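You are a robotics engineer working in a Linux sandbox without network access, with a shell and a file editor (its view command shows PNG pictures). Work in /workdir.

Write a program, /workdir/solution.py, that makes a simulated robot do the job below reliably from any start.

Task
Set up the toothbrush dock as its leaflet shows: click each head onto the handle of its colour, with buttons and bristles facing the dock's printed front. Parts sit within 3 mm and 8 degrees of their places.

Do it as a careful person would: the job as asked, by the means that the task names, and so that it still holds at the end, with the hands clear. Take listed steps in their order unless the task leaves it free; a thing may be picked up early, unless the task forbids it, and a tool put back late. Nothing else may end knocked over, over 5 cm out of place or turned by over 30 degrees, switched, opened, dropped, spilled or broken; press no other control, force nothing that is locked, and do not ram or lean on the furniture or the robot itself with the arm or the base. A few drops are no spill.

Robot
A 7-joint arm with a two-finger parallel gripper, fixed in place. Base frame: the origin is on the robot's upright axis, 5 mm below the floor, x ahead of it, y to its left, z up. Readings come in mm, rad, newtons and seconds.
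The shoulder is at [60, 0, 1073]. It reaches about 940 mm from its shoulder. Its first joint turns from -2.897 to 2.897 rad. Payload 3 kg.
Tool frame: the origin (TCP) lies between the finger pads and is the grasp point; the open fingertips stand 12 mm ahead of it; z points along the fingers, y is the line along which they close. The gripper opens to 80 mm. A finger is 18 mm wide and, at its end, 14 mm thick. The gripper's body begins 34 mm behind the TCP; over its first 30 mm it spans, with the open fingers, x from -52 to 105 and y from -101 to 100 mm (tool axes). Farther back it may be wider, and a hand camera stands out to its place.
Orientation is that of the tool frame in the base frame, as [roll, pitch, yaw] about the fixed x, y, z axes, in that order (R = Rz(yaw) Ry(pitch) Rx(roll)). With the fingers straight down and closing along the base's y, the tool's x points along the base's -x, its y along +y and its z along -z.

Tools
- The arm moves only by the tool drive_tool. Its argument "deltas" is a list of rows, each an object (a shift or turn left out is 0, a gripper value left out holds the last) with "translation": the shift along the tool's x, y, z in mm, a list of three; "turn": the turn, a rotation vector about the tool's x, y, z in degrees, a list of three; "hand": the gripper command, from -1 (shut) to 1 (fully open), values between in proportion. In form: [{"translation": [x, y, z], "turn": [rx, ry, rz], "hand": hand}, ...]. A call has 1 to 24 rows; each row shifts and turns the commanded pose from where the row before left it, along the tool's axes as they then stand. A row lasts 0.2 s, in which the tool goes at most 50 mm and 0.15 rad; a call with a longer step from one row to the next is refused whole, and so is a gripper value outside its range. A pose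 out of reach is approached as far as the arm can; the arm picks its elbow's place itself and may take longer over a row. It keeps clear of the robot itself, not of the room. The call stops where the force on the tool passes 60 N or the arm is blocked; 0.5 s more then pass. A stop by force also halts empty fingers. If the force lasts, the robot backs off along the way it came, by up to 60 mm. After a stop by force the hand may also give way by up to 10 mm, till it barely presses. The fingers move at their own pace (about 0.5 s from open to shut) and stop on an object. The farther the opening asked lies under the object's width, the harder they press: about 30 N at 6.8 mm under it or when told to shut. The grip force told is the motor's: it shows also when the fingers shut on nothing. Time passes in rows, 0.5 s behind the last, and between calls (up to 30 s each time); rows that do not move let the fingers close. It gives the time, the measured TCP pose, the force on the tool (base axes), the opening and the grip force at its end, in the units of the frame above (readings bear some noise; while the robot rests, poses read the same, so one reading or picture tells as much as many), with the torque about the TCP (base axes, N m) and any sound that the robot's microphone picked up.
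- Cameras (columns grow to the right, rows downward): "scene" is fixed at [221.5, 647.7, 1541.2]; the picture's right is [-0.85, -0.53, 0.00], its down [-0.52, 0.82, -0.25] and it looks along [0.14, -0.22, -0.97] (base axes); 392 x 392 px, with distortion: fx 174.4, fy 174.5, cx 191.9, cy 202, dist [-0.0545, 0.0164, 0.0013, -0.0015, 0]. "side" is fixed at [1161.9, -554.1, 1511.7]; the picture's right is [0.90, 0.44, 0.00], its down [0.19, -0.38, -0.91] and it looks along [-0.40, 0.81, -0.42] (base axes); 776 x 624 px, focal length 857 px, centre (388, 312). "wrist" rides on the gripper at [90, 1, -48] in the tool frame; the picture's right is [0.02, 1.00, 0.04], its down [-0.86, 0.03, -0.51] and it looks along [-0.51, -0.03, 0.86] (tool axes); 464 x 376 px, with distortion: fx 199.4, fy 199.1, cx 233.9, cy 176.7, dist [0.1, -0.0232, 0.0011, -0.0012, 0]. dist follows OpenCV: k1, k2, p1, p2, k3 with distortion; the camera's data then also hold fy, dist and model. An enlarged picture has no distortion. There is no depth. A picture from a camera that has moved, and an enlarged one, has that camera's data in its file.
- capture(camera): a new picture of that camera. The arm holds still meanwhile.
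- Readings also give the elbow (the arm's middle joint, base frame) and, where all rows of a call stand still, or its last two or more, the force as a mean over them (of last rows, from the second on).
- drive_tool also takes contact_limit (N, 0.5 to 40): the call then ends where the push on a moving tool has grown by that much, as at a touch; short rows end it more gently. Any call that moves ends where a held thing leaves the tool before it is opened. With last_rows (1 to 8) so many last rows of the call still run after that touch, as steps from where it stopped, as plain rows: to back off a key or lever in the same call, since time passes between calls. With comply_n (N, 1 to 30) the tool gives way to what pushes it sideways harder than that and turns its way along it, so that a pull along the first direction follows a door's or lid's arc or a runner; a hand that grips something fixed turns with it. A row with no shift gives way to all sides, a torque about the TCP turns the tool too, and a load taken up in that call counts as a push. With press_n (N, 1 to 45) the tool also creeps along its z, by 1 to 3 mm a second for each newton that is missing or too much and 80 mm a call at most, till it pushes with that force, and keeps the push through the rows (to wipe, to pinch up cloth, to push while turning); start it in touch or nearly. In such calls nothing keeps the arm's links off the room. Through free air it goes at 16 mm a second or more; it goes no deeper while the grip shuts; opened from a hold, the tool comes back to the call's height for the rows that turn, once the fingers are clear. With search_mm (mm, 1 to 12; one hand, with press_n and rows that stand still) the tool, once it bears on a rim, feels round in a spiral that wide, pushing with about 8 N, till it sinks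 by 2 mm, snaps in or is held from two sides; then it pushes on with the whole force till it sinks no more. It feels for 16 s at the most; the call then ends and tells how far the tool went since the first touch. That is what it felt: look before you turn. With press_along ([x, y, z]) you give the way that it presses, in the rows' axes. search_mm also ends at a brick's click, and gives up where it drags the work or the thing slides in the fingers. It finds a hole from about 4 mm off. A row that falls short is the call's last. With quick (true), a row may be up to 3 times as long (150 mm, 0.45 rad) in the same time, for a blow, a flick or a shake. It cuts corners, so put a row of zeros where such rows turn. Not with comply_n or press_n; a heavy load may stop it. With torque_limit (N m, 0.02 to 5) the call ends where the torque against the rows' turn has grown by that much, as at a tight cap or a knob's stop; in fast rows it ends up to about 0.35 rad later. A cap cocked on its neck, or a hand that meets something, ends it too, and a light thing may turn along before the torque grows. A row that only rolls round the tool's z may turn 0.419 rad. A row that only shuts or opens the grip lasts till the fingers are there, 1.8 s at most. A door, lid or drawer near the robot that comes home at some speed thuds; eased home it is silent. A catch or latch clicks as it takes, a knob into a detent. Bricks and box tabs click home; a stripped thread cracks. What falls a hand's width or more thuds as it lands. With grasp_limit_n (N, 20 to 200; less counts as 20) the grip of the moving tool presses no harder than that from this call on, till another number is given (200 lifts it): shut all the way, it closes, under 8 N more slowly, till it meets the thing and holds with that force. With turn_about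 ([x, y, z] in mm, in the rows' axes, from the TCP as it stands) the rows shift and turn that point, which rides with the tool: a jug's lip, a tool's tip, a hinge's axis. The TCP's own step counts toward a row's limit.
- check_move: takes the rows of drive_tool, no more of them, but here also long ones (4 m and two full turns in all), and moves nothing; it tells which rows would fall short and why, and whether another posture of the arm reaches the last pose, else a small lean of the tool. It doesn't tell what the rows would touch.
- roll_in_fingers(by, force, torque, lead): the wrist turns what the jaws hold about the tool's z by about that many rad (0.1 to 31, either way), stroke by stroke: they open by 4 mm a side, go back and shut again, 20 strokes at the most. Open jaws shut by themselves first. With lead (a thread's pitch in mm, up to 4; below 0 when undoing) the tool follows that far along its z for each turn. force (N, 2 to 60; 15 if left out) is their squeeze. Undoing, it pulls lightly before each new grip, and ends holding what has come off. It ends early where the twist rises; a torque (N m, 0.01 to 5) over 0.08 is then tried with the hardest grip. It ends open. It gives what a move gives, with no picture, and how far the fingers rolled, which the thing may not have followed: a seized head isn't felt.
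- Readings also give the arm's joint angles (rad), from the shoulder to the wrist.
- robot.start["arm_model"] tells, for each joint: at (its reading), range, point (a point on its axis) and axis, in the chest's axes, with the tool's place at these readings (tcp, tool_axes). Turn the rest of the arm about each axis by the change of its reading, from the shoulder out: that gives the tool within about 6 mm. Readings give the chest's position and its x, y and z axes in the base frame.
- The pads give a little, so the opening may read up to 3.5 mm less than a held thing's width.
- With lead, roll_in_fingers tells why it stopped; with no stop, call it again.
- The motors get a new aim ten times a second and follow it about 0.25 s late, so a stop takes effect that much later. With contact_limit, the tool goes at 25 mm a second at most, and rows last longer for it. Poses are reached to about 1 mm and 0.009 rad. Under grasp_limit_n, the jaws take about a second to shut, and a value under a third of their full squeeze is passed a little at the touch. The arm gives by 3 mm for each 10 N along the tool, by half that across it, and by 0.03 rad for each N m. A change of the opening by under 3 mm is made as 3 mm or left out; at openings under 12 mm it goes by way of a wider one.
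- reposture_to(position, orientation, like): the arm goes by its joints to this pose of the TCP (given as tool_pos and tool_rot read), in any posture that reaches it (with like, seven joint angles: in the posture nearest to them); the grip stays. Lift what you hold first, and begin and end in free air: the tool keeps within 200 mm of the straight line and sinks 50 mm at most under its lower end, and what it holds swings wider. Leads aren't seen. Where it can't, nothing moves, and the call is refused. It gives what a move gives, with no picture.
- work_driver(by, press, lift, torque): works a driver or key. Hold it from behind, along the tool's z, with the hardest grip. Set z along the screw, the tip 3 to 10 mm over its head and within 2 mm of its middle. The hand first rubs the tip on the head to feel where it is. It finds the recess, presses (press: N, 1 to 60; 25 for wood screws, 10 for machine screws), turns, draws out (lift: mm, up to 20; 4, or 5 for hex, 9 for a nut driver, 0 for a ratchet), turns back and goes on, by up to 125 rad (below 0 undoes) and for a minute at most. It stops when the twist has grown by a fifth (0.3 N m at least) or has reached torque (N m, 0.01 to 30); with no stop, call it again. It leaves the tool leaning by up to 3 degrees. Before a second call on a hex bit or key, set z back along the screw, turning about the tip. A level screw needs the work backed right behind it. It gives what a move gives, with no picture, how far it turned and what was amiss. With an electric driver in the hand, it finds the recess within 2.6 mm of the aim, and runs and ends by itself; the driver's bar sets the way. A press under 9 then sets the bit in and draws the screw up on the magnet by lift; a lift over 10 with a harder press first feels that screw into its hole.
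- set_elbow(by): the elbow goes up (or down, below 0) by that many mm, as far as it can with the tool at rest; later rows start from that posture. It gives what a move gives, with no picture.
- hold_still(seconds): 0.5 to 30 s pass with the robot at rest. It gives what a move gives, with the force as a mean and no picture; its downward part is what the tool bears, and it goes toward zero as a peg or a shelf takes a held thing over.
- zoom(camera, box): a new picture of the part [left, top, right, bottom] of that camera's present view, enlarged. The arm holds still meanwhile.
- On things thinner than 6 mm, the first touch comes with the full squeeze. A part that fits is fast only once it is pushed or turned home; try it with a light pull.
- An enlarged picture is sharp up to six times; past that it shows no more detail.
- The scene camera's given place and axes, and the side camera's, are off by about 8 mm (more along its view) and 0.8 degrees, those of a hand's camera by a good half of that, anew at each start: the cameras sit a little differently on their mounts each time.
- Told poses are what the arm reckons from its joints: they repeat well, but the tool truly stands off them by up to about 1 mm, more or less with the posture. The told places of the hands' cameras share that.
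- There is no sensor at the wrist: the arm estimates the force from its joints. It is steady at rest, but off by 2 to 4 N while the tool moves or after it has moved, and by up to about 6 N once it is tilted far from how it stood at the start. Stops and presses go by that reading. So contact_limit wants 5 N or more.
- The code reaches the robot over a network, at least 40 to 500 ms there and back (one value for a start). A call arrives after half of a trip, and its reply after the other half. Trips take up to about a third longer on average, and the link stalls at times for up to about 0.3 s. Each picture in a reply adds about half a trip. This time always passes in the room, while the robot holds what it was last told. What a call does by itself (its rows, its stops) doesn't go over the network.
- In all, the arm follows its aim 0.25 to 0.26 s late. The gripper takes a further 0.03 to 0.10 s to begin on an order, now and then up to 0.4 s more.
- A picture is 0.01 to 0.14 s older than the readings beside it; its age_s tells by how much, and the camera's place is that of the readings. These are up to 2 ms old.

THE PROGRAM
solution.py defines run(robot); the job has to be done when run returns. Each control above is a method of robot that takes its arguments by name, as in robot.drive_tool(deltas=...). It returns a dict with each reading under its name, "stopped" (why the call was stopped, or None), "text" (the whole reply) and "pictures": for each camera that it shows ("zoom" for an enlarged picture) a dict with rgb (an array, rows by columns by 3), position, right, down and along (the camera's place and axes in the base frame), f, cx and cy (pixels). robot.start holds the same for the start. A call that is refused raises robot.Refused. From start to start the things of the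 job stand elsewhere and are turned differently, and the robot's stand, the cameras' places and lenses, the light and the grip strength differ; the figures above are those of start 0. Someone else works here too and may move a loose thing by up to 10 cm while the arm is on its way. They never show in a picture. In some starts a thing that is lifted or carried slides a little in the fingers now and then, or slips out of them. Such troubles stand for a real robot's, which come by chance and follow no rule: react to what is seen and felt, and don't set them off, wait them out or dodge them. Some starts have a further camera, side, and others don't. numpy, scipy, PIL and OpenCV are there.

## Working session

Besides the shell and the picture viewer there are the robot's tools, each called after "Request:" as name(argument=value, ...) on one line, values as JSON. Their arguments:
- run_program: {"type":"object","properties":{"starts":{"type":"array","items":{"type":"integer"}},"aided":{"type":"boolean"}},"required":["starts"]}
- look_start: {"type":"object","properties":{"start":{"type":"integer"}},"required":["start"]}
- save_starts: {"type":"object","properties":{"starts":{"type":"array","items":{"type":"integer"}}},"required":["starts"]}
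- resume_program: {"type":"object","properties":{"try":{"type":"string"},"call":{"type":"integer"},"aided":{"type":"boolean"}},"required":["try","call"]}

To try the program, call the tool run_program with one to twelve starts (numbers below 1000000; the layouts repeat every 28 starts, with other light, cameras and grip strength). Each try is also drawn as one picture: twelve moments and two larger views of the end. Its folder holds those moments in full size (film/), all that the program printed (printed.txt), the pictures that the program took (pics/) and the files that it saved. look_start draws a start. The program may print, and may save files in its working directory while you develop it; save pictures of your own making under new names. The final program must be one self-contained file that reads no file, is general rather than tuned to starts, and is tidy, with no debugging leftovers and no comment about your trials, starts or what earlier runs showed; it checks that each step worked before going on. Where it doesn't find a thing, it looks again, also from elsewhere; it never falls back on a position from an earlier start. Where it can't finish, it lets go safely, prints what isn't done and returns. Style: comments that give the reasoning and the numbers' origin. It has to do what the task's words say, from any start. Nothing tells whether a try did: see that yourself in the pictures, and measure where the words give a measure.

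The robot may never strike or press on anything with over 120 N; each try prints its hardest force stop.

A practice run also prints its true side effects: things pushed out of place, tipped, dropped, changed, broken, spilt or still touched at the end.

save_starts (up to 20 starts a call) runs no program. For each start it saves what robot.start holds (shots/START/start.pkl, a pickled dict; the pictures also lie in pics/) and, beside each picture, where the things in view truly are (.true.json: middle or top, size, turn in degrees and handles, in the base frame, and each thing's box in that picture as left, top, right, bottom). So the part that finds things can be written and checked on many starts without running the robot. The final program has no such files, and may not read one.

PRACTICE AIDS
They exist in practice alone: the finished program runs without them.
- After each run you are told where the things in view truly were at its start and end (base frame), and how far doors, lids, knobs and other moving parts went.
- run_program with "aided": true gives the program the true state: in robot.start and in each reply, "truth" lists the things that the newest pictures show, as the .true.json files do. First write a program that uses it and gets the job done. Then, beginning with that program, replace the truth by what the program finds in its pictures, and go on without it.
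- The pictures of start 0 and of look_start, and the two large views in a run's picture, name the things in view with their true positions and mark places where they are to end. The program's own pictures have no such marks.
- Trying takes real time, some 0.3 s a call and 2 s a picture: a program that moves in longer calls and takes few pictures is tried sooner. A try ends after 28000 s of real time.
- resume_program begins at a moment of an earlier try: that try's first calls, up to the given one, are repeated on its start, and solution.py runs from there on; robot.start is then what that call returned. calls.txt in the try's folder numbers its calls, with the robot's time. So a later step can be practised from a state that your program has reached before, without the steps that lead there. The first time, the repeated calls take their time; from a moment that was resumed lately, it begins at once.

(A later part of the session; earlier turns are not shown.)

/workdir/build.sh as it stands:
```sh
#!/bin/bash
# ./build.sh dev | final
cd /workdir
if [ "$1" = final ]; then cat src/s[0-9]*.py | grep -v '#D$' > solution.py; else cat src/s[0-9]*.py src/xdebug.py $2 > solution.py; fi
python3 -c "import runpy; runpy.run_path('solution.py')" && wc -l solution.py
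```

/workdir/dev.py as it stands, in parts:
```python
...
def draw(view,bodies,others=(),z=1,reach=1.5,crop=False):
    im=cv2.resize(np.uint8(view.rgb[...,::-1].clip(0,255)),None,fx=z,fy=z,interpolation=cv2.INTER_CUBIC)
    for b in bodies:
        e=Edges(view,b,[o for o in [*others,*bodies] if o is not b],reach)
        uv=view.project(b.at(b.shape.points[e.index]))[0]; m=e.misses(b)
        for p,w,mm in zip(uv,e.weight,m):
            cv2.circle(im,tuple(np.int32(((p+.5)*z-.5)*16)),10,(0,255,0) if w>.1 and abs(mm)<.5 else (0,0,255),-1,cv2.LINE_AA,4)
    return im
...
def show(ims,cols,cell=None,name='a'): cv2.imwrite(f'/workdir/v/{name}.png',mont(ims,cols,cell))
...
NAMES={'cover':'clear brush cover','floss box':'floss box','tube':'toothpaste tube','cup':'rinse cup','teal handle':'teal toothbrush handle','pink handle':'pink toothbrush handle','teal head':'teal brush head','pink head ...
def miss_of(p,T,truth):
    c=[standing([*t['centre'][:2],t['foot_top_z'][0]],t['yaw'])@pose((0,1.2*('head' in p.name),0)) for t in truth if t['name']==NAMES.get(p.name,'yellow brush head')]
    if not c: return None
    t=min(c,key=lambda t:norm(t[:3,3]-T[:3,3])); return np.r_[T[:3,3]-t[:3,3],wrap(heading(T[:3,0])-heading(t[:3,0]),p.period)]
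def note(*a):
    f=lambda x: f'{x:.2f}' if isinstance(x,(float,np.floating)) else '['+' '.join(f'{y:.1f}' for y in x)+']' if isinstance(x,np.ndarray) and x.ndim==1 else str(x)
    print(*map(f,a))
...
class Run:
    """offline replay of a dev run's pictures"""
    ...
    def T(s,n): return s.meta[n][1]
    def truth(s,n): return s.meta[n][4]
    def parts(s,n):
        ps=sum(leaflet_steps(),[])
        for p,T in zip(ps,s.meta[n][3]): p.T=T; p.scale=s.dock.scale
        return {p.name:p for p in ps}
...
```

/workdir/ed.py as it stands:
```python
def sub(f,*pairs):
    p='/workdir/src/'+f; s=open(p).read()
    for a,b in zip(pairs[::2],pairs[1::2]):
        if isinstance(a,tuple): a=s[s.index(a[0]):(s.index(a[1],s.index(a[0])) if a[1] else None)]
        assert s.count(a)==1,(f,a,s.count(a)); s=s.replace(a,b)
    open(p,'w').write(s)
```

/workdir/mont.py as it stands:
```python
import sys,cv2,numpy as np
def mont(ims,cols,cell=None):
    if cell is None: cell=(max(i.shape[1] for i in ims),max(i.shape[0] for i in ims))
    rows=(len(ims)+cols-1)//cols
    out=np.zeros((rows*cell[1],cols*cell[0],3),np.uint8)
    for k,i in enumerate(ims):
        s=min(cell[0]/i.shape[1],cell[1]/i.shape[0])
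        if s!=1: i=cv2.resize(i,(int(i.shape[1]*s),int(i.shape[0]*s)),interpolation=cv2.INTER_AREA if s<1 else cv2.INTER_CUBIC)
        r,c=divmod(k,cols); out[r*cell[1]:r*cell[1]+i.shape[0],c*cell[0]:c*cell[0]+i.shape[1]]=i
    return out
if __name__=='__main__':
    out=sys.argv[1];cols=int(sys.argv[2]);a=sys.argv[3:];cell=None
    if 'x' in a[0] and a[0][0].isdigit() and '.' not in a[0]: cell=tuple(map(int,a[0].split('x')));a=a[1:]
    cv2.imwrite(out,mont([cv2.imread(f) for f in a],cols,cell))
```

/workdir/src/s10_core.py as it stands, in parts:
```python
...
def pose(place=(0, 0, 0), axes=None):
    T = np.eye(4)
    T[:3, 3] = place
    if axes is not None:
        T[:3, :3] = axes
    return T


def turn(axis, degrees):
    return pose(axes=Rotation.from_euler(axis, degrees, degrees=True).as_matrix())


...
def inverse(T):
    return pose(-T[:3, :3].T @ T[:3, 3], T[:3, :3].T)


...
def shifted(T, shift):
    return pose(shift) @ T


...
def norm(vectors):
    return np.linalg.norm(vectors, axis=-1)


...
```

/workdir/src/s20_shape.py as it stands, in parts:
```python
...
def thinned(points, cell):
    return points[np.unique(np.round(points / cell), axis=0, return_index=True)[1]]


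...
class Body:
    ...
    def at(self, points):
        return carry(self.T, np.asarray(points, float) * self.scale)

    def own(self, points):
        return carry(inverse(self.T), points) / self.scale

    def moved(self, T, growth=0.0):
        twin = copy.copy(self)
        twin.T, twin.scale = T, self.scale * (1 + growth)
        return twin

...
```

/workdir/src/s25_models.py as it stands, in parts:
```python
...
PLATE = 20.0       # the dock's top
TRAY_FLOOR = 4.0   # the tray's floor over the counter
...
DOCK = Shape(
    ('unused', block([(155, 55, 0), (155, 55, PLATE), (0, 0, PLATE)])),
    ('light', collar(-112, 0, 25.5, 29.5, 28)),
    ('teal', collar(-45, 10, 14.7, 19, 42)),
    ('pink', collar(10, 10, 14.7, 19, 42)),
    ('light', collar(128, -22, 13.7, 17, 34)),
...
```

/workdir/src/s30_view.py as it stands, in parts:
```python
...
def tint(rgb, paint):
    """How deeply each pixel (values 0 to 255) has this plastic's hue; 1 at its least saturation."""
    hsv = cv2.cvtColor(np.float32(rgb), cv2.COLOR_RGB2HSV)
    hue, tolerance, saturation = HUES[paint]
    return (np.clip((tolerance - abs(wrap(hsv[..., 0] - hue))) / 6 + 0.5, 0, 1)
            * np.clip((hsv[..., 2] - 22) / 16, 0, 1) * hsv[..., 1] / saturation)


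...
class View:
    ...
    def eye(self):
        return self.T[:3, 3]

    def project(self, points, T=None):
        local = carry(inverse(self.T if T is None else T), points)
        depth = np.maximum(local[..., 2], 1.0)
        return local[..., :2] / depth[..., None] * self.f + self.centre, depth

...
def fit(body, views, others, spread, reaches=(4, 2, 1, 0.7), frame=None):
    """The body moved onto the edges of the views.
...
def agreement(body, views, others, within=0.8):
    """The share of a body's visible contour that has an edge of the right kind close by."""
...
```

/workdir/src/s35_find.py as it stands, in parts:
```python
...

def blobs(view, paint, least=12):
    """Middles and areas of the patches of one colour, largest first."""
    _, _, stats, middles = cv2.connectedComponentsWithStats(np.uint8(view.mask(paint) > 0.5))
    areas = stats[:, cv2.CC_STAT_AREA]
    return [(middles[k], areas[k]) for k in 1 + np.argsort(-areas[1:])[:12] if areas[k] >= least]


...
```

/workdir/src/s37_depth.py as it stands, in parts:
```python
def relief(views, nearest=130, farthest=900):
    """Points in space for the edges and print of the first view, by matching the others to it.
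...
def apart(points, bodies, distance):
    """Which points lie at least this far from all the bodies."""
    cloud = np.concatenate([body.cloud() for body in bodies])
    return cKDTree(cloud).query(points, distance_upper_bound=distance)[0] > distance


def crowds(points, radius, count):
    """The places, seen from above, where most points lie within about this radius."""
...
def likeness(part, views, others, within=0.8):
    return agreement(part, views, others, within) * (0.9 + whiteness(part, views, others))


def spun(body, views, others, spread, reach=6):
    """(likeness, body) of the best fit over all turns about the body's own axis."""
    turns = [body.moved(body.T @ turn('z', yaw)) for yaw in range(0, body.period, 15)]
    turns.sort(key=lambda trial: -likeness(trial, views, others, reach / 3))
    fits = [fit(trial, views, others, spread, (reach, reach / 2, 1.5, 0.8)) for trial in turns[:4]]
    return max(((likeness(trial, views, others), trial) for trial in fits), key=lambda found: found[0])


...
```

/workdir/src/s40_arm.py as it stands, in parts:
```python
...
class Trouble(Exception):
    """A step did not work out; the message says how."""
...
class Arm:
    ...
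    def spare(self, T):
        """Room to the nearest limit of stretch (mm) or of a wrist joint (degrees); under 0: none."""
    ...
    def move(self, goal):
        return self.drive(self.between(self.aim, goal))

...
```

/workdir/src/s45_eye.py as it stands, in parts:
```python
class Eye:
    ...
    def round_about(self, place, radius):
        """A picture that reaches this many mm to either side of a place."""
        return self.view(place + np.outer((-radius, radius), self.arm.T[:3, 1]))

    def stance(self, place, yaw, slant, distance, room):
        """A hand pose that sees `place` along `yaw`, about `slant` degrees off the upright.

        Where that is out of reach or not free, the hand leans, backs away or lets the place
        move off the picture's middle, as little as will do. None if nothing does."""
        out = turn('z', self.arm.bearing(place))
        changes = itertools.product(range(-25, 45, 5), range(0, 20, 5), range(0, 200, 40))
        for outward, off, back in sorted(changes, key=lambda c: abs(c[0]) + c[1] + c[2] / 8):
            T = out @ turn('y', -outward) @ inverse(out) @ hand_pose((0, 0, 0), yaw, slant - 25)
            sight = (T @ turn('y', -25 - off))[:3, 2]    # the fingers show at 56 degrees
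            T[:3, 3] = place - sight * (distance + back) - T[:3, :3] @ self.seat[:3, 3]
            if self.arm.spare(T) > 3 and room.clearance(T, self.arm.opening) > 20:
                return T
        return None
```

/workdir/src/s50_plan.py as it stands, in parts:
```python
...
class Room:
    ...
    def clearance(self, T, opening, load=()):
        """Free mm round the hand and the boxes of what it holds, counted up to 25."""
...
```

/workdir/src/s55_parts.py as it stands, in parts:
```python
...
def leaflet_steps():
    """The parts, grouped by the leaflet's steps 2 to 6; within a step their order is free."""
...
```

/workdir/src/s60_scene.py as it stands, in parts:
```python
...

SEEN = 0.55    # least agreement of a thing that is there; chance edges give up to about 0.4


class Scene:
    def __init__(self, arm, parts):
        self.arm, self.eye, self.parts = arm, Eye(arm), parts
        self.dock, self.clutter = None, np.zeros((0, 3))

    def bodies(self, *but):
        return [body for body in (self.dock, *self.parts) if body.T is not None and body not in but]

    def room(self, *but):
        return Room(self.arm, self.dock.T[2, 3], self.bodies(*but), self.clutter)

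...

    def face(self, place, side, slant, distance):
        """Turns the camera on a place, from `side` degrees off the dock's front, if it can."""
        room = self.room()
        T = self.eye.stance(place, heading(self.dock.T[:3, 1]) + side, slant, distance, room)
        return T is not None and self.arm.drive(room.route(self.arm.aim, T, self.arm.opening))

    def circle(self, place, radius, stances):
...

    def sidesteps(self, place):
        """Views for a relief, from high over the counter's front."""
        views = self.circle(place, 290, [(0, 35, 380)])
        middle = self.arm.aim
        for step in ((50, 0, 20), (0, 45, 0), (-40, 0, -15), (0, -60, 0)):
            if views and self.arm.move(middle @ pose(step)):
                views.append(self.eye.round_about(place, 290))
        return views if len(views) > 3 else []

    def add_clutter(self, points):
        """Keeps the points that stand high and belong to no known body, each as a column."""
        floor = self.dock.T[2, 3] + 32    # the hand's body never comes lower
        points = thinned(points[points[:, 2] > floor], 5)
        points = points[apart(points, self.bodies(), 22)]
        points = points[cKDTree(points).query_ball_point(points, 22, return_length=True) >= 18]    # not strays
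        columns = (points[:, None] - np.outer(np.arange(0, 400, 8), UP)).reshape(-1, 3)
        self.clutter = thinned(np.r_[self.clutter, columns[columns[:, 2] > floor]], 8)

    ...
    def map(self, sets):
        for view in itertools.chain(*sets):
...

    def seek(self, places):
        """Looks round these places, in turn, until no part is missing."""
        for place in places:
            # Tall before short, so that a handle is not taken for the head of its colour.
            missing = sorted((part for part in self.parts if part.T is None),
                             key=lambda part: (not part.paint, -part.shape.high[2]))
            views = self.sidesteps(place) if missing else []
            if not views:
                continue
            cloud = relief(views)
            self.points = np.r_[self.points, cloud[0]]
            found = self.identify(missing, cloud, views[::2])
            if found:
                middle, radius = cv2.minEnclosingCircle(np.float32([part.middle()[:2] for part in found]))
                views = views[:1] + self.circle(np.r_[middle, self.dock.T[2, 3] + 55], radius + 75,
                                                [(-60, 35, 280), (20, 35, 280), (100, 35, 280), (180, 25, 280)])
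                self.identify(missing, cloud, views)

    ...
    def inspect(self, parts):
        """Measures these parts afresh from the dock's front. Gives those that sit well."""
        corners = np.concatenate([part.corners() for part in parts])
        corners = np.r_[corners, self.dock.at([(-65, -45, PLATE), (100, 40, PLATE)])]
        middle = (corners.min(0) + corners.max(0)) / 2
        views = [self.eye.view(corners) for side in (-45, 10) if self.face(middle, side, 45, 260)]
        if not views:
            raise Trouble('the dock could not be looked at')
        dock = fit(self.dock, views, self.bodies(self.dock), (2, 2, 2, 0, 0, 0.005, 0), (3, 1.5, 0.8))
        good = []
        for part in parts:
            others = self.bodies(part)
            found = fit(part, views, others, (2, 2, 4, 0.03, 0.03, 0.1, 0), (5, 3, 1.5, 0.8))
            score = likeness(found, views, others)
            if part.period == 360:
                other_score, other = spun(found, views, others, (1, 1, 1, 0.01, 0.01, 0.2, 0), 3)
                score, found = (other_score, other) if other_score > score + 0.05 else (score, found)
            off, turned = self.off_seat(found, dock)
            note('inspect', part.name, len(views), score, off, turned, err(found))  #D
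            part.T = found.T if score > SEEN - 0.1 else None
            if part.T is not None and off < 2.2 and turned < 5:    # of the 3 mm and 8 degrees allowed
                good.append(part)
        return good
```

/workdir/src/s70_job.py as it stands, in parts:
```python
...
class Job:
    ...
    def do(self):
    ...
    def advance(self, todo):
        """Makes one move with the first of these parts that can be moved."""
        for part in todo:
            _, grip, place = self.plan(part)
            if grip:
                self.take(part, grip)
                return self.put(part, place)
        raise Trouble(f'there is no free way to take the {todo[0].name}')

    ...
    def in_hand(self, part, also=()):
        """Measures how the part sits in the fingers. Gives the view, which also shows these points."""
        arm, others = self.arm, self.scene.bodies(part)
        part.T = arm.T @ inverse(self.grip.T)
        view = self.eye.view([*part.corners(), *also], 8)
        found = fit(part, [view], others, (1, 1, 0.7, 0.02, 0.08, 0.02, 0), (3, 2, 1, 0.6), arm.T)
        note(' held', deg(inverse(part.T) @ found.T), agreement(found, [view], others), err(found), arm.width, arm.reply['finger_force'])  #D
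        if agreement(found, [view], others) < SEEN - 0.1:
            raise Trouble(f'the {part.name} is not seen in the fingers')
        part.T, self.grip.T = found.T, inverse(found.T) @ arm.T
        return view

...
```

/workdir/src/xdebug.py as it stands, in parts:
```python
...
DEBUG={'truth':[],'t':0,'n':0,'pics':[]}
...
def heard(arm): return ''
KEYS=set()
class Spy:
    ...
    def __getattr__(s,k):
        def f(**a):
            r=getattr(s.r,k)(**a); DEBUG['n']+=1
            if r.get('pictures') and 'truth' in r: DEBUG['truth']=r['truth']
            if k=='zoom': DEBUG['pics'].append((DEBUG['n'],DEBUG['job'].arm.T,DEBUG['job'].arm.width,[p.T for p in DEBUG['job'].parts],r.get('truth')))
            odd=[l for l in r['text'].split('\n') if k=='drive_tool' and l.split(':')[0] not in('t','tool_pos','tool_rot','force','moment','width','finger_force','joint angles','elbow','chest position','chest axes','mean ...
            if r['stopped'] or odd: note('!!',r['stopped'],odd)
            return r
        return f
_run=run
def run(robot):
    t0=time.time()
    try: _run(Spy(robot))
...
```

View /workdir/v/a.png

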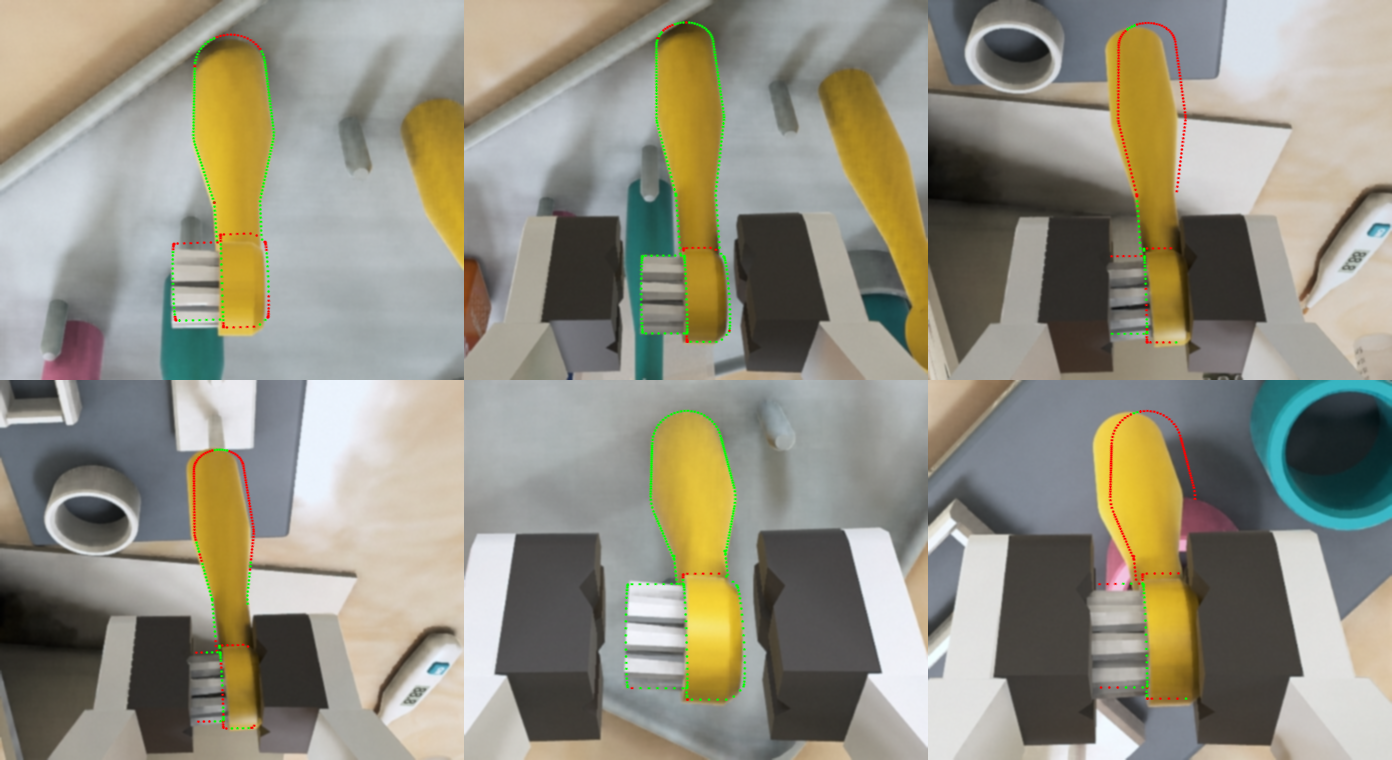

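```bash
cd /workdir && python3 - <<'E'
from ed import sub
sub('s37_depth.py',('def spun(',None),'''def best_fit(trials, views, others, spread, reach, frame=None):
    """(likeness, body) of the best fit that begins at one of the likeliest trials."""
    trials = sorted(trials, key=lambda trial: -likeness(trial, views, others, reach / 2))
    fits = [fit(trial, views, others, spread, (reach, reach / 2, 1.5, 0.7), frame) for trial in trials[:4]]
    return max(((likeness(trial, views, others), trial) for trial in fits), key=lambda found: found[0])


def spun(part):
    """The part in all its turns about its own axis."""
    return [part.moved(part.T @ turn('z', yaw)) for yaw in range(0, part.period, 15)]


def find_standing(part, cloud, views, others, dock):
    """(likeness, part) for the upright place that suits the part best."""
    points, colours = cloud
    radius, _, height = part.shape.high * part.scale
    rise = (points[:, 2] - dock.T[2, 3]) / height
    if part.paint:
        points = points[(tint(colours[None], part.paint)[0] > 1) & (rise > 0.25) & (rise < 1.5)]
    else:    # the clear cover has no colour, but the edges of its top show
        points = points[(rise > 0.85) & (rise < 1.4)]
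    best = (0.0, None)
    for place in crowds(points[apart(points, others, 8)], radius, 3 if part.paint else 6):
        x, y, _ = dock.own((*place, 0))
        body = part.moved(pose(dock.at((x, y, PLATE if np.all(np.abs((x, y)) < DOCK.high[:2]) else TRAY_FLOOR))))
        if part.period == 180:    # the points may all lie to one side of a flat thing
            trials = [body.moved(shifted(body.T, (*shift, 0))) for shift in itertools.product((-7, 0, 7), repeat=2)]
        else:    # a round thing can be centred before its turn is known
            trials = [fit(body, views, others, (8, 8, 2, 0, 0, 0, 0), (12, 8, 5))]
        found = best_fit(sum(map(spun, trials), []), views, others, (5, 5, 2, 0, 0, 0.2, 0), 5)
        best = max(best, found, key=lambda found: found[0])
    return best


''')
sub('s45_eye.py','def stance(self, place, yaw, slant, distance, room):','def stance(self, place, yaw, slant, distance, room, steps=()):',
'''move off the picture's middle, as little as will do. None if nothing does."""''','''move off the picture's middle, as little as will do. None if nothing does. The
        same has to hold for each of the steps aside from that pose."""''',
'''            if self.arm.spare(T) > 3 and room.clearance(T, self.arm.opening) > 20:
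''','''            poses = [T, *(T @ pose(step) for step in steps)]
            if min(map(self.arm.spare, poses)) > 3 and all(room.clearance(P, self.arm.opening) > 20 for P in poses):
''')
sub('s60_scene.py','def face(self, place, side, slant, distance):','def face(self, place, side, slant, distance, steps=()):',
'slant, distance, room)','slant, distance, room, steps)',
('        views = self.circle(place, 290, [(0, 35, 380)])','    def add_clutter'),'''        steps = [(0, 0, 0), (50, 0, 20), (0, 45, 0), (-40, 0, -15), (0, -60, 0)]
        if not self.face(place, 0, 35, 380, steps):
            return []
        middle = self.arm.aim
        views = [self.eye.round_about(place, 290) for step in steps if self.arm.move(middle @ pose(step))]
        return views if len(views) > 3 else []

''',
'''            cloud = relief(views)
            self.points = np.r_[self.points, cloud[0]]
''','''            points, colours = relief(views)
            self.points = np.r_[self.points, points]
            near = norm(points[:, :2] - place[:2]) < 260    # farther out, few of the views show a thing
            cloud = points[near], colours[near]
''',
'spun(found, views, others, (1, 1, 1, 0.01, 0.01, 0.2, 0), 3)','best_fit(spun(found), views, others, (1, 1, 1, 0.01, 0.01, 0.2, 0), 3)')
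sub('s70_job.py',('        found = fit(part, [view], others, (1, 1, 0.7',"        note(' held'"),
'''        # It may lean a little between the pads, and swing farther about the line through them.
        pads = arm.T @ pose((0, 0, 3))
        trials = [part.moved(pads @ turn('xy', angles) @ inverse(pads) @ part.T)
                  for angles in itertools.product((-3, 0, 3), (-8, 0, 8))]
        found = best_fit(trials, [view], others, (1, 1, 0.7, 0.05, 0.1, 0.02, 0), 3, pads)[1]
''',
'''        for part in todo:
            _, grip, place''','''        for part in todo:
            if part.T is None:
                raise Trouble(f'the {part.name} was not found')
            _, grip, place''')
sub('xdebug.py',"            if r.get('pictures') and 'truth' in r: DEBUG['truth']=r['truth']\n",
'''            if r.get('pictures') and 'truth' in r:
                DEBUG['truth']=r['truth']; h=DEBUG['job'].held
                for t in r['truth']:
                    if 'centre' not in t: continue
                    L=LAST.setdefault(t['name'],[]); c=np.array(t['centre'],float); d=min([norm(c-x) for x in L],default=0)
                    mine=h and NAMES.get(h.name,'yellow brush head')==t['name'] or any(p.T is not None and NAMES.get(p.name,'yellow brush head')==t['name'] and norm(p.middle()-c)<4 for p in DEBUG['job'].parts)
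                    if d>1.5 and not mine and not('yellow' in t['name'] and len(L)<2): note('MOVED',t['name'],d,L[-1],c,t.get('yaw'),t.get('tilt'),'tcp',DEBUG['job'].arm.T[:3,3])
                    if d>1.5 or not L: L.append(c)
''','KEYS=set()','LAST={}')
E
cat > /tmp/f.py <<'E'
exec(open('/workdir/dev.py').read())
def ident(r,a,b,c):
    V=r.views(a,b); pts,col=relief(V); place=r.dock.at((-390,60,85)); near=norm(pts[:,:2]-place[:2])<260
    ps=sorted(sum(leaflet_steps(),[]),key=lambda p:(not p.paint,-p.shape.high[2]))
    for p in ps: p.scale=r.dock.scale
    for views in (V[::2],V[:1]+r.views(b+1,c)):
      t=time.time()
      for p in ps:
        p.T=None; s,f=find_standing(p,(pts[near],col[near]),views,[r.dock]+[q for q in ps if q.T is not None],r.dock)
        p.T=f.T if s>.6 else None; note(p.name,s,miss_of(p,f.T,r.truth(a)))
      print(time.time()-t)
ident(Run('010_start0'),37,45,53); ident(Run('010_start2'),36,44,52)
E
python3 /tmp/f.py
```

```text
teal handle 0.95 [0.6 1.7 -0.0 142.0]
pink handle 1.16 [0.5 0.4 0.6 0.1]
toothpaste tube 0.49 [-95.0 302.3 0.5 -52.1]
cup 0.82 [0.5 0.4 -0.7 -12.0]
right yellow head 1.37 [-0.3 -0.3 0.6 4.8]
left yellow head 1.24 [-0.5 1.2 0.1 -2.0]
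teal head 1.36 [-0.5 0.8 0.6 -4.0]
pink head 1.20 [-0.4 -0.5 1.2 -6.8]
floss box 0.94 [0.6 -0.1 0.3 0.2]
cover 0.90 [-0.1 -0.5 0.2 0.5]
12.132068634033203
teal handle 1.23 [0.3 1.2 0.6 -3.6]
pink handle 1.17 [0.4 0.3 0.7 1.2]
toothpaste tube 0.57 [-1.2 -1.1 -0.9 1.0]
cup 0.82 [0.0 1.1 -0.6 -20.9]
right yellow head 1.46 [-0.4 0.2 -0.1 2.8]
left yellow head 1.41 [-0.2 1.3 -0.1 4.1]
teal head 1.48 [-0.5 0.9 -0.3 -0.1]
pink head 1.36 [-0.1 0.6 -0.4 0.2]
floss box 0.96 [0.5 0.2 -0.1 0.2]
cover 0.79 [0.5 0.4 -0.9 0.4]
19.10101079940796
teal handle 1.24 [0.1 0.5 0.3 5.0]
pink handle 1.13 [0.7 0.4 0.0 2.6]
toothpaste tube 0.85 [0.5 -0.2 0.4 0.3]
cup 0.88 [0.3 0.5 -1.3 7.6]
right yellow head 1.36 [-0.5 0.3 0.1 8.0]
left yellow head 1.34 [0.5 0.6 -0.7 0.1]
teal head 1.29 [-0.4 1.3 -0.4 8.4]
pink head 1.42 [-0.2 0.5 -0.3 -3.7]
floss box 0.90 [-0.5 -0.0 0.0 1.4]
cover 0.94 [-0.4 0.3 -0.8 1.0]
10.283989667892456
teal handle 1.22 [-0.1 0.3 0.3 0.9]
pink handle 1.23 [0.5 0.1 0.4 1.4]
toothpaste tube 0.81 [1.2 0.1 -1.2 -0.3]
cup 0.81 [-0.5 0.8 -0.9 14.8]
right yellow head 1.39 [0.0 1.1 -0.6 2.5]
left yellow head 1.32 [0.9 0.6 -0.6 7.5]
teal head 1.25 [-0.0 1.2 -0.4 4.3]
pink head 1.29 [-0.4 0.9 -0.2 1.3]
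floss box 0.84 [-0.5 -0.1 -0.1 1.1]
cover 0.89 [-0.3 0.6 -1.3 1.4]
15.136403322219849
```

```bash
cd /workdir && cat > /tmp/g.py <<'E'
exec(open('/workdir/dev.py').read())
r=Run('010_start0'); V=r.views(37,45); pts,col=relief(V)
P=r.parts(148); p=P['toothpaste tube']
g=pts[(tint(col[None],'green')[0]>1)]; g=g[norm(g[:,:2]-p.T[:2,3])<60]; print(len(g),p.own(g).mean(0),len(thinned(g,3)))
ims=[]
for v in V[:1]+r.views(46,53):
    im=draw(v,[p],[r.dock]+[q for q in P.values() if q.T is not None],z=3); u=np.int32(v.project(p.middle())[0]*3); ims.append(cv2.getRectSubPix(im,(260,300),tuple(map(float,u)))); print(agreement(p,[v],[q for q in P.values() if q.T is not None and q is not p]))
ims.append(cv2.resize(np.uint8(V[0].rgb[...,::-1]),(260,300)))
show(ims,6)
E
python3 /tmp/g.py
```

```text
292 [-12.31   2.82  68.87] 111
0.6847625295377898
0.868587486433753
0.748481290558261
0.6573517662262373
0.8460101232908214
```

View /workdir/v/a.png

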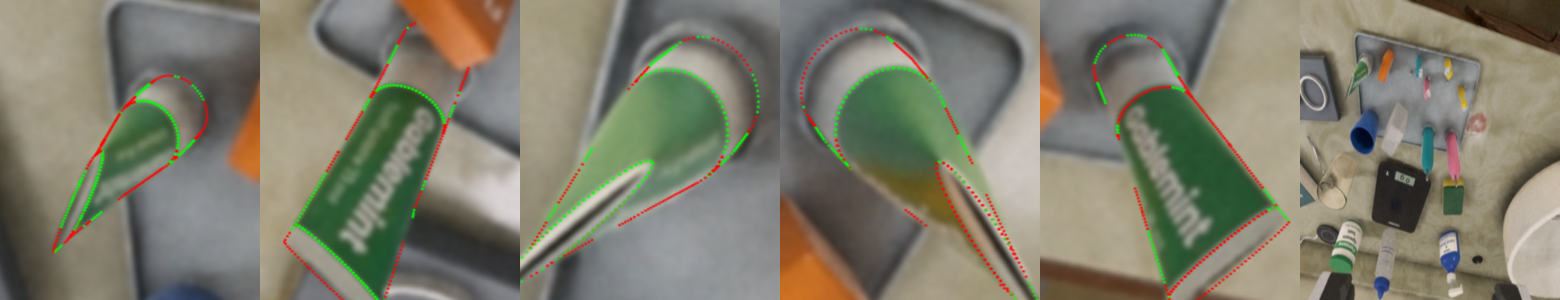

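```bash
cd /workdir && python3 - <<'E'
from ed import sub
sub('s37_depth.py',('def find_standing(','    points, colours = cloud'),'''def find_near(part, views, others):
    """(likeness, part) for an upright part that stands within about 15 mm, turned any way."""
    if part.period != 180:    # a round thing can be centred before its turn is known
        trials = spun(fit(part, views, others, (8, 8, 2, 0, 0, 0, 0), (12, 8, 5)))
    else:
        shifts = itertools.product(range(-12, 13, 6), repeat=2)
        trials = [trial for shift in shifts for trial in spun(part.moved(shifted(part.T, (*shift, 0))))]
        trials = sorted(trials, key=lambda trial: -agreement(trial, views[:1], others, 3))[:40]
    return best_fit(trials, views, others, (5, 5, 2, 0, 0, 0.2, 0), 5)


def find_standing(part, cloud, views, others, dock):
    """(likeness, part) for the upright place that suits the part best."""
''',
("        body = part.moved(pose(dock.at","    return best\n"),'''        foot = dock.at((x, y, PLATE if np.all(np.abs((x, y)) < DOCK.high[:2]) else TRAY_FLOOR))
        best = max(best, find_near(part.moved(pose(foot)), views, others), key=lambda found: found[0])
        if best[0] > SURE:
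            break
''')
sub('s60_scene.py',('SEEN = 0.55','class Scene'),'')
sub('s35_find.py','def blobs(','''SEEN = 0.55    # least agreement of a thing that is there; chance edges give up to about 0.5
SURE = 0.75    # with this much, there is no need to look for a better match


def blobs(''')
E
python3 /tmp/f.py | grep -v 'head\|handle' && ./build.sh dev
```

```text
toothpaste tube 0.70 [0.2 0.0 1.1 0.4]
cup 0.82 [0.5 0.4 -0.7 -12.0]
floss box 0.94 [0.6 -0.2 0.3 0.2]
cover 0.90 [-0.0 -0.4 0.0 0.5]
6.766100645065308
toothpaste tube 0.77 [0.4 0.3 0.1 0.5]
cup 0.82 [0.0 1.1 -0.6 -20.9]
floss box 0.96 [0.5 0.2 -0.1 0.2]
cover 0.79 [0.5 0.4 -0.9 0.4]
8.104691982269287
toothpaste tube 0.85 [0.4 -0.2 0.5 0.1]
cup 0.88 [0.3 0.5 -1.3 7.6]
floss box 0.90 [-0.5 -0.0 0.0 1.4]
cover 0.94 [-0.6 0.1 -0.5 0.8]
4.866636037826538
toothpaste tube 0.81 [1.2 0.1 -1.2 -0.3]
cup 0.81 [-0.5 0.8 -0.9 14.8]
floss box 0.85 [-0.6 -0.1 -0.1 1.1]
cover 0.89 [-0.3 0.6 -1.3 1.4]
7.805947542190552
1300 solution.py
```

Request:
run_program(starts=[0,1,2,3], aided=true)

```text
start 0: the program ran to its end; ended at 822 s after 492 calls; force stops 0; side effects: dock handle teal is still touched; picture: runs/011_start0/film.png
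truly, at the start (base frame, mm): toothbrush dock middle [547.0, 575.0, 848.0], turned -23.0 degrees; teal toothbrush handle middle [220.0, 792.0, 900.0], turned 99.0 degrees; pink toothbrush handle middle [167.0, 825.0, 900.0], turned -94.0 degrees; yellow brush head middle [121.0, 747.0, 862.0], turned 176.0 degrees; yellow brush head middle [138.0, 694.0, 862.0], turned 27.0 degrees; clear brush cover middle [287.0, 740.0, 870.0], turned 31.0 degrees; floss box middle [259.0, 645.0, 851.0], turned -146.0 degrees; toothpaste tube middle [304.0, 630.0, 885.0], turned -149.0 degrees; rinse cup middle [356.0, 718.0, 865.0], turned -54.0 degrees; teal brush head middle [193.0, 669.0, 862.0], turned -119.0 degrees; pink brush head middle [189.0, 705.0, 862.0], turned -80.0 degrees
truly, at the end (base frame, mm): toothbrush dock middle [547.0, 575.0, 848.0], turned -23.0 degrees; teal toothbrush handle middle [511.0, 605.0, 938.0], turned -21.0 degrees; pink toothbrush handle middle [167.0, 825.0, 900.0], turned -94.0 degrees; yellow brush head middle [636.0, 562.0, 886.0], turned -25.0 degrees; yellow brush head middle [614.0, 571.0, 886.0], turned -25.0 degrees; clear brush cover middle [625.0, 567.0, 886.0], turned -24.0 degrees; floss box middle [591.0, 521.0, 867.0], turned 157.0 degrees; toothpaste tube middle [654.0, 505.0, 900.0], turned -23.0 degrees; rinse cup middle [445.0, 619.0, 881.0], turned -17.0 degrees; teal brush head middle [193.0, 669.0, 862.0], turned -119.0 degrees; pink brush head middle [189.0, 705.0, 862.0], turned -80.0 degrees; printer power key middle [646.0, 678.0, 869.0], slid to -0.0 (shut 0.0, open 2.0); next name key middle [680.0, 678.0, 869.0], slid to -0.0 (shut 0.0, open 2.0); tumbler middle [497.0, 785.0, 875.0], turned -45.0 degrees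; teaspoon middle [567.0, 752.0, 833.0], turned 76.0 degrees; print key middle [714.0, 677.0, 869.0], slid to -0.0 (shut 0.0, open 2.0)
truly, parts that move: printer power key slides from 0 (shut) to 2 (open) mm: -0 at the start, -0 to -0 on the way, -0 at the end; next name key slides from 0 (shut) to 2 (open) mm: -0 at the start, -0 to -0 on the way, -0 at the end; print key slides from 0 (shut) to 2 (open) mm: -0 at the start, -0 to -0 on the way, -0 at the end; left drawer slides from 0 (shut) to 340 (open) mm: 53.8 at the start, 53.8 to 53.8 on the way, 53.8 at the end; scale tare button slides from 0 (shut) to 2 (open) mm: -0 at the start, -0 to -0 on the way, -0 at the end; tape cover turns from 0 (shut) to 115 (open) degrees: -0 at the start, -0 to -0 on the way, -0 at the end; thermometer key slides from 0 (shut) to 1 (open) mm: -0 at the start, -0 to -0 on the way, -0 at the end
EXC    ~~~~~~~~~~~~^^^^^^
  File "solution.py", line 1150, in advance
    return self.put(part, place)
           ~~~~~~~~^^^^^^^^^^^^^
  File "solution.py", line 1224, in put
    raise Trouble(f'the {part.name} does not go into its place')
<run_path>.Trouble: the teal handle does not go into its place

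start 1: the program ran to its end; ended at 402 s after 228 calls; force stops 0; side effects: none; picture: runs/011_start1/film.png
truly, at the start (base frame, mm): toothbrush dock middle [475.0, 424.0, 837.0], turned -13.0 degrees; teal toothbrush handle middle [198.0, 689.0, 889.0], turned 141.0 degrees; pink toothbrush handle middle [142.0, 716.0, 889.0], turned -113.0 degrees; yellow brush head middle [79.0, 610.0, 851.0], turned -169.0 degrees; yellow brush head middle [208.0, 545.0, 851.0], turned -100.0 degrees; clear brush cover middle [250.0, 640.0, 859.0], turned -163.0 degrees; floss box middle [250.0, 535.0, 840.0], turned -69.0 degrees; toothpaste tube middle [297.0, 532.0, 873.0], turned -161.0 degrees; rinse cup middle [322.0, 607.0, 854.0], turned 73.0 degrees; teal brush head middle [157.0, 564.0, 851.0], turned -74.0 degrees; pink brush head middle [150.0, 614.0, 851.0], turned 33.0 degrees
truly, at the end (base frame, mm): toothbrush dock middle [476.0, 424.0, 837.0], turned -13.0 degrees; teal toothbrush handle middle [198.0, 689.0, 889.0], turned 141.0 degrees; pink toothbrush handle middle [142.0, 716.0, 889.0], turned -113.0 degrees; yellow brush head middle [567.0, 426.0, 875.0], turned -14.0 degrees; yellow brush head middle [544.0, 432.0, 875.0], turned -12.0 degrees; clear brush cover middle [556.0, 430.0, 874.0], turned 167.0 degrees; floss box middle [250.0, 535.0, 840.0], turned -69.0 degrees; toothpaste tube middle [595.0, 373.0, 889.0], turned -13.0 degrees; rinse cup middle [322.0, 607.0, 854.0], turned 73.0 degrees; teal brush head middle [157.0, 564.0, 851.0], turned -74.0 degrees; pink brush head middle [150.0, 614.0, 851.0], turned 33.0 degrees; toothbrush tray middle [215.0, 625.0, 824.0], turned -26.0 degrees; tumbler middle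 [430.0, 710.0, 861.0], turned -31.0 degrees; printer power key middle [579.0, 626.0, 858.0], slid to -0.0 (shut 0.0, open 2.0); next name key middle [607.0, 606.0, 858.0], slid to -0.0 (shut 0.0, open 2.0); teaspoon middle [507.0, 673.0, 821.0], turned 53.0 degrees
truly, parts that move: print key slides from 0 (shut) to 2 (open) mm: -0 at the start, -0 to -0 on the way, -0 at the end; next name key slides from 0 (shut) to 2 (open) mm: -0 at the start, -0 to -0 on the way, -0 at the end; printer power key slides from 0 (shut) to 2 (open) mm: -0 at the start, -0 to -0 on the way, -0 at the end; left drawer slides from 0 (shut) to 340 (open) mm: 50.5 at the start, 50.5 to 50.5 on the way, 50.5 at the end; scale tare button slides from 0 (shut) to 2 (open) mm: -0 at the start, -0 to -0 on the way, -0 at the end; tape cover turns from 0 (shut) to 115 (open) degrees: -0 at the start, -0 to -0 on the way, -0 at the end; thermometer key slides from 0 (shut) to 1 (open) mm: -0 at the start, -0 to -0 on the way, -0 at the end
EXC , in f
    r=getattr(s.r,k)(**a); DEBUG['n']+=1
           ~~~~~~~~~~~~^^
Refused: row 3 steps farther than a row can; nothing moved

start 2: the program ran to its end; ended at 363 s after 219 calls; force stops 0; side effects: none; picture: runs/011_start2/film.png
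truly, at the start (base frame, mm): toothbrush dock middle [641.0, 296.0, 848.0], turned -38.0 degrees; teal toothbrush handle middle [457.0, 607.0, 900.0], turned -103.0 degrees; pink toothbrush handle middle [422.0, 657.0, 900.0], turned -121.0 degrees; yellow brush head middle [362.0, 590.0, 862.0], turned 148.0 degrees; yellow brush head middle [345.0, 547.0, 862.0], turned -5.0 degrees; clear brush cover middle [482.0, 531.0, 870.0], turned 21.0 degrees; floss box middle [455.0, 465.0, 851.0], turned 174.0 degrees; toothpaste tube middle [464.0, 426.0, 884.0], turned -33.0 degrees; rinse cup middle [525.0, 484.0, 865.0], turned -16.0 degrees; teal brush head middle [401.0, 536.0, 862.0], turned -75.0 degrees; pink brush head middle [417.0, 507.0, 862.0], turned -129.0 degrees; toothbrush tray middle [440.0, 544.0, 836.0], turned -56.0 degrees; scale tare button middle [549.0, 633.0, 845.0], slid to -0.0 (shut 0.0, open 2.0)
truly, at the end (base frame, mm): toothbrush dock middle [641.0, 296.0, 848.0], turned -38.0 degrees; teal toothbrush handle middle [457.0, 607.0, 900.0], turned -103.0 degrees; pink toothbrush handle middle [422.0, 657.0, 900.0], turned -121.0 degrees; yellow brush head middle [722.0, 260.0, 886.0], turned -39.0 degrees; yellow brush head middle [703.0, 275.0, 886.0], turned -38.0 degrees; clear brush cover middle [713.0, 268.0, 885.0], turned -38.0 degrees; floss box middle [455.0, 465.0, 851.0], turned 174.0 degrees; toothpaste tube middle [725.0, 202.0, 900.0], turned 142.0 degrees; rinse cup middle [525.0, 484.0, 865.0], turned -16.0 degrees; teal brush head middle [401.0, 536.0, 862.0], turned -75.0 degrees; pink brush head middle [417.0, 507.0, 862.0], turned -129.0 degrees; toothbrush tray middle [440.0, 544.0, 836.0], turned -56.0 degrees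; tumbler middle [651.0, 567.0, 869.0], turned -13.0 degrees; scale tare button middle [549.0, 633.0, 845.0], slid to -0.0 (shut 0.0, open 2.0); left drawer middle [567.0, 369.0, 680.0], slid to 57.7 (shut 0.0, open 340.0); teaspoon middle [755.0, 549.0, 833.0], turned 86.0 degrees
truly, parts that move: scale tare button slides from 0 (shut) to 2 (open) mm: -0 at the start, -0 to -0 on the way, -0 at the end; left drawer slides from 0 (shut) to 340 (open) mm: 57.7 at the start, 57.7 to 57.7 on the way, 57.7 at the end; print key slides from 0 (shut) to 2 (open) mm: -0 at the start, -0 to -0 on the way, -0 at the end; next name key slides from 0 (shut) to 2 (open) mm: -0 at the start, -0 to -0 on the way, -0 at the end; printer power key slides from 0 (shut) to 2 (open) mm: -0 at the start, -0 to -0 on the way, -0 at the end; tape cover turns from 0 (shut) to 115 (open) degrees: -0 at the start, -0 to -0 on the way, -0 at the end; thermometer key slides from 0 (shut) to 2 (open) mm: -0 at the start, -0 to -0 on the way, -0 at the end
EXC , in f
    r=getattr(s.r,k)(**a); DEBUG['n']+=1
           ~~~~~~~~~~~~^^
Refused: row 3 steps farther than a row can; nothing moved

start 3: the program ran to its end; ended at 507 s after 276 calls; force stops 0; side effects: the hand isn't clear of dock paste; picture: runs/011_start3/film.png
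truly, at the start (base frame, mm): toothbrush dock middle [648.0, 205.0, 839.0], turned -43.0 degrees; teal toothbrush handle middle [443.0, 534.0, 892.0], turned 34.0 degrees; pink toothbrush handle middle [395.0, 574.0, 892.0], turned -77.0 degrees; yellow brush head middle [337.0, 490.0, 853.0], turned 154.0 degrees; yellow brush head middle [388.0, 434.0, 853.0], turned -77.0 degrees; clear brush cover middle [472.0, 487.0, 861.0], turned -173.0 degrees; floss box middle [460.0, 406.0, 842.0], turned -140.0 degrees; toothpaste tube middle [502.0, 359.0, 876.0], turned -130.0 degrees; rinse cup middle [548.0, 431.0, 856.0], turned 4.0 degrees; teal brush head middle [360.0, 460.0, 853.0], turned 27.0 degrees; pink brush head middle [427.0, 427.0, 853.0], turned -122.0 degrees; toothbrush tray middle [445.0, 468.0, 826.0], turned -40.0 degrees
truly, at the end (base frame, mm): toothbrush dock middle [648.0, 205.0, 839.0], turned -43.0 degrees; teal toothbrush handle middle [443.0, 534.0, 892.0], turned 34.0 degrees; pink toothbrush handle middle [395.0, 574.0, 892.0], turned -77.0 degrees; yellow brush head middle [728.0, 161.0, 877.0], turned -45.0 degrees; yellow brush head middle [710.0, 177.0, 877.0], turned -43.0 degrees; clear brush cover middle [720.0, 171.0, 877.0], turned -43.0 degrees; floss box middle [671.0, 139.0, 858.0], turned 137.0 degrees; toothpaste tube middle [726.0, 102.0, 892.0], turned -43.0 degrees; rinse cup middle [548.0, 431.0, 856.0], turned 4.0 degrees; teal brush head middle [360.0, 460.0, 853.0], turned 27.0 degrees; pink brush head middle [427.0, 427.0, 853.0], turned -122.0 degrees; print key middle [853.0, 229.0, 860.0], slid to -0.0 (shut 0.0, open 2.0); next name key middle [841.0, 261.0, 860.0], slid to -0.0 (shut 0.0, open 2.0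); printer power key middle [830.0, 293.0, 860.0], slid to -0.0 (shut 0.0, open 2.0); label printer middle [900.0, 263.0, 838.0], turned -70.0 degrees; digital thermometer middle [976.0, 101.0, 822.0], turned -13.0 degrees
truly, parts that move: print key slides from 0 (shut) to 2 (open) mm: -0 at the start, -0 to -0 on the way, -0 at the end; next name key slides from 0 (shut) to 2 (open) mm: -0 at the start, -0 to -0 on the way, -0 at the end; printer power key slides from 0 (shut) to 2 (open) mm: -0 at the start, -0 to -0 on the way, -0 at the end; left drawer slides from 0 (shut) to 340 (open) mm: 0 at the start, 0 to 0 on the way, 0 at the end; scale tare button slides from 0 (shut) to 2 (open) mm: -0 at the start, -0 to -0 on the way, -0 at the end; tape cover turns from 0 (shut) to 115 (open) degrees: -0 at the start, -0 to -0 on the way, -0 at the end; thermometer key slides from 0 (shut) to 1 (open) mm: -0 at the start, -0 to -0 on the way, -0 at the end
EXC , in f
    r=getattr(s.r,k)(**a); DEBUG['n']+=1
           ~~~~~~~~~~~~^^
Refused: row 9 steps farther than a row can; nothing moved
```

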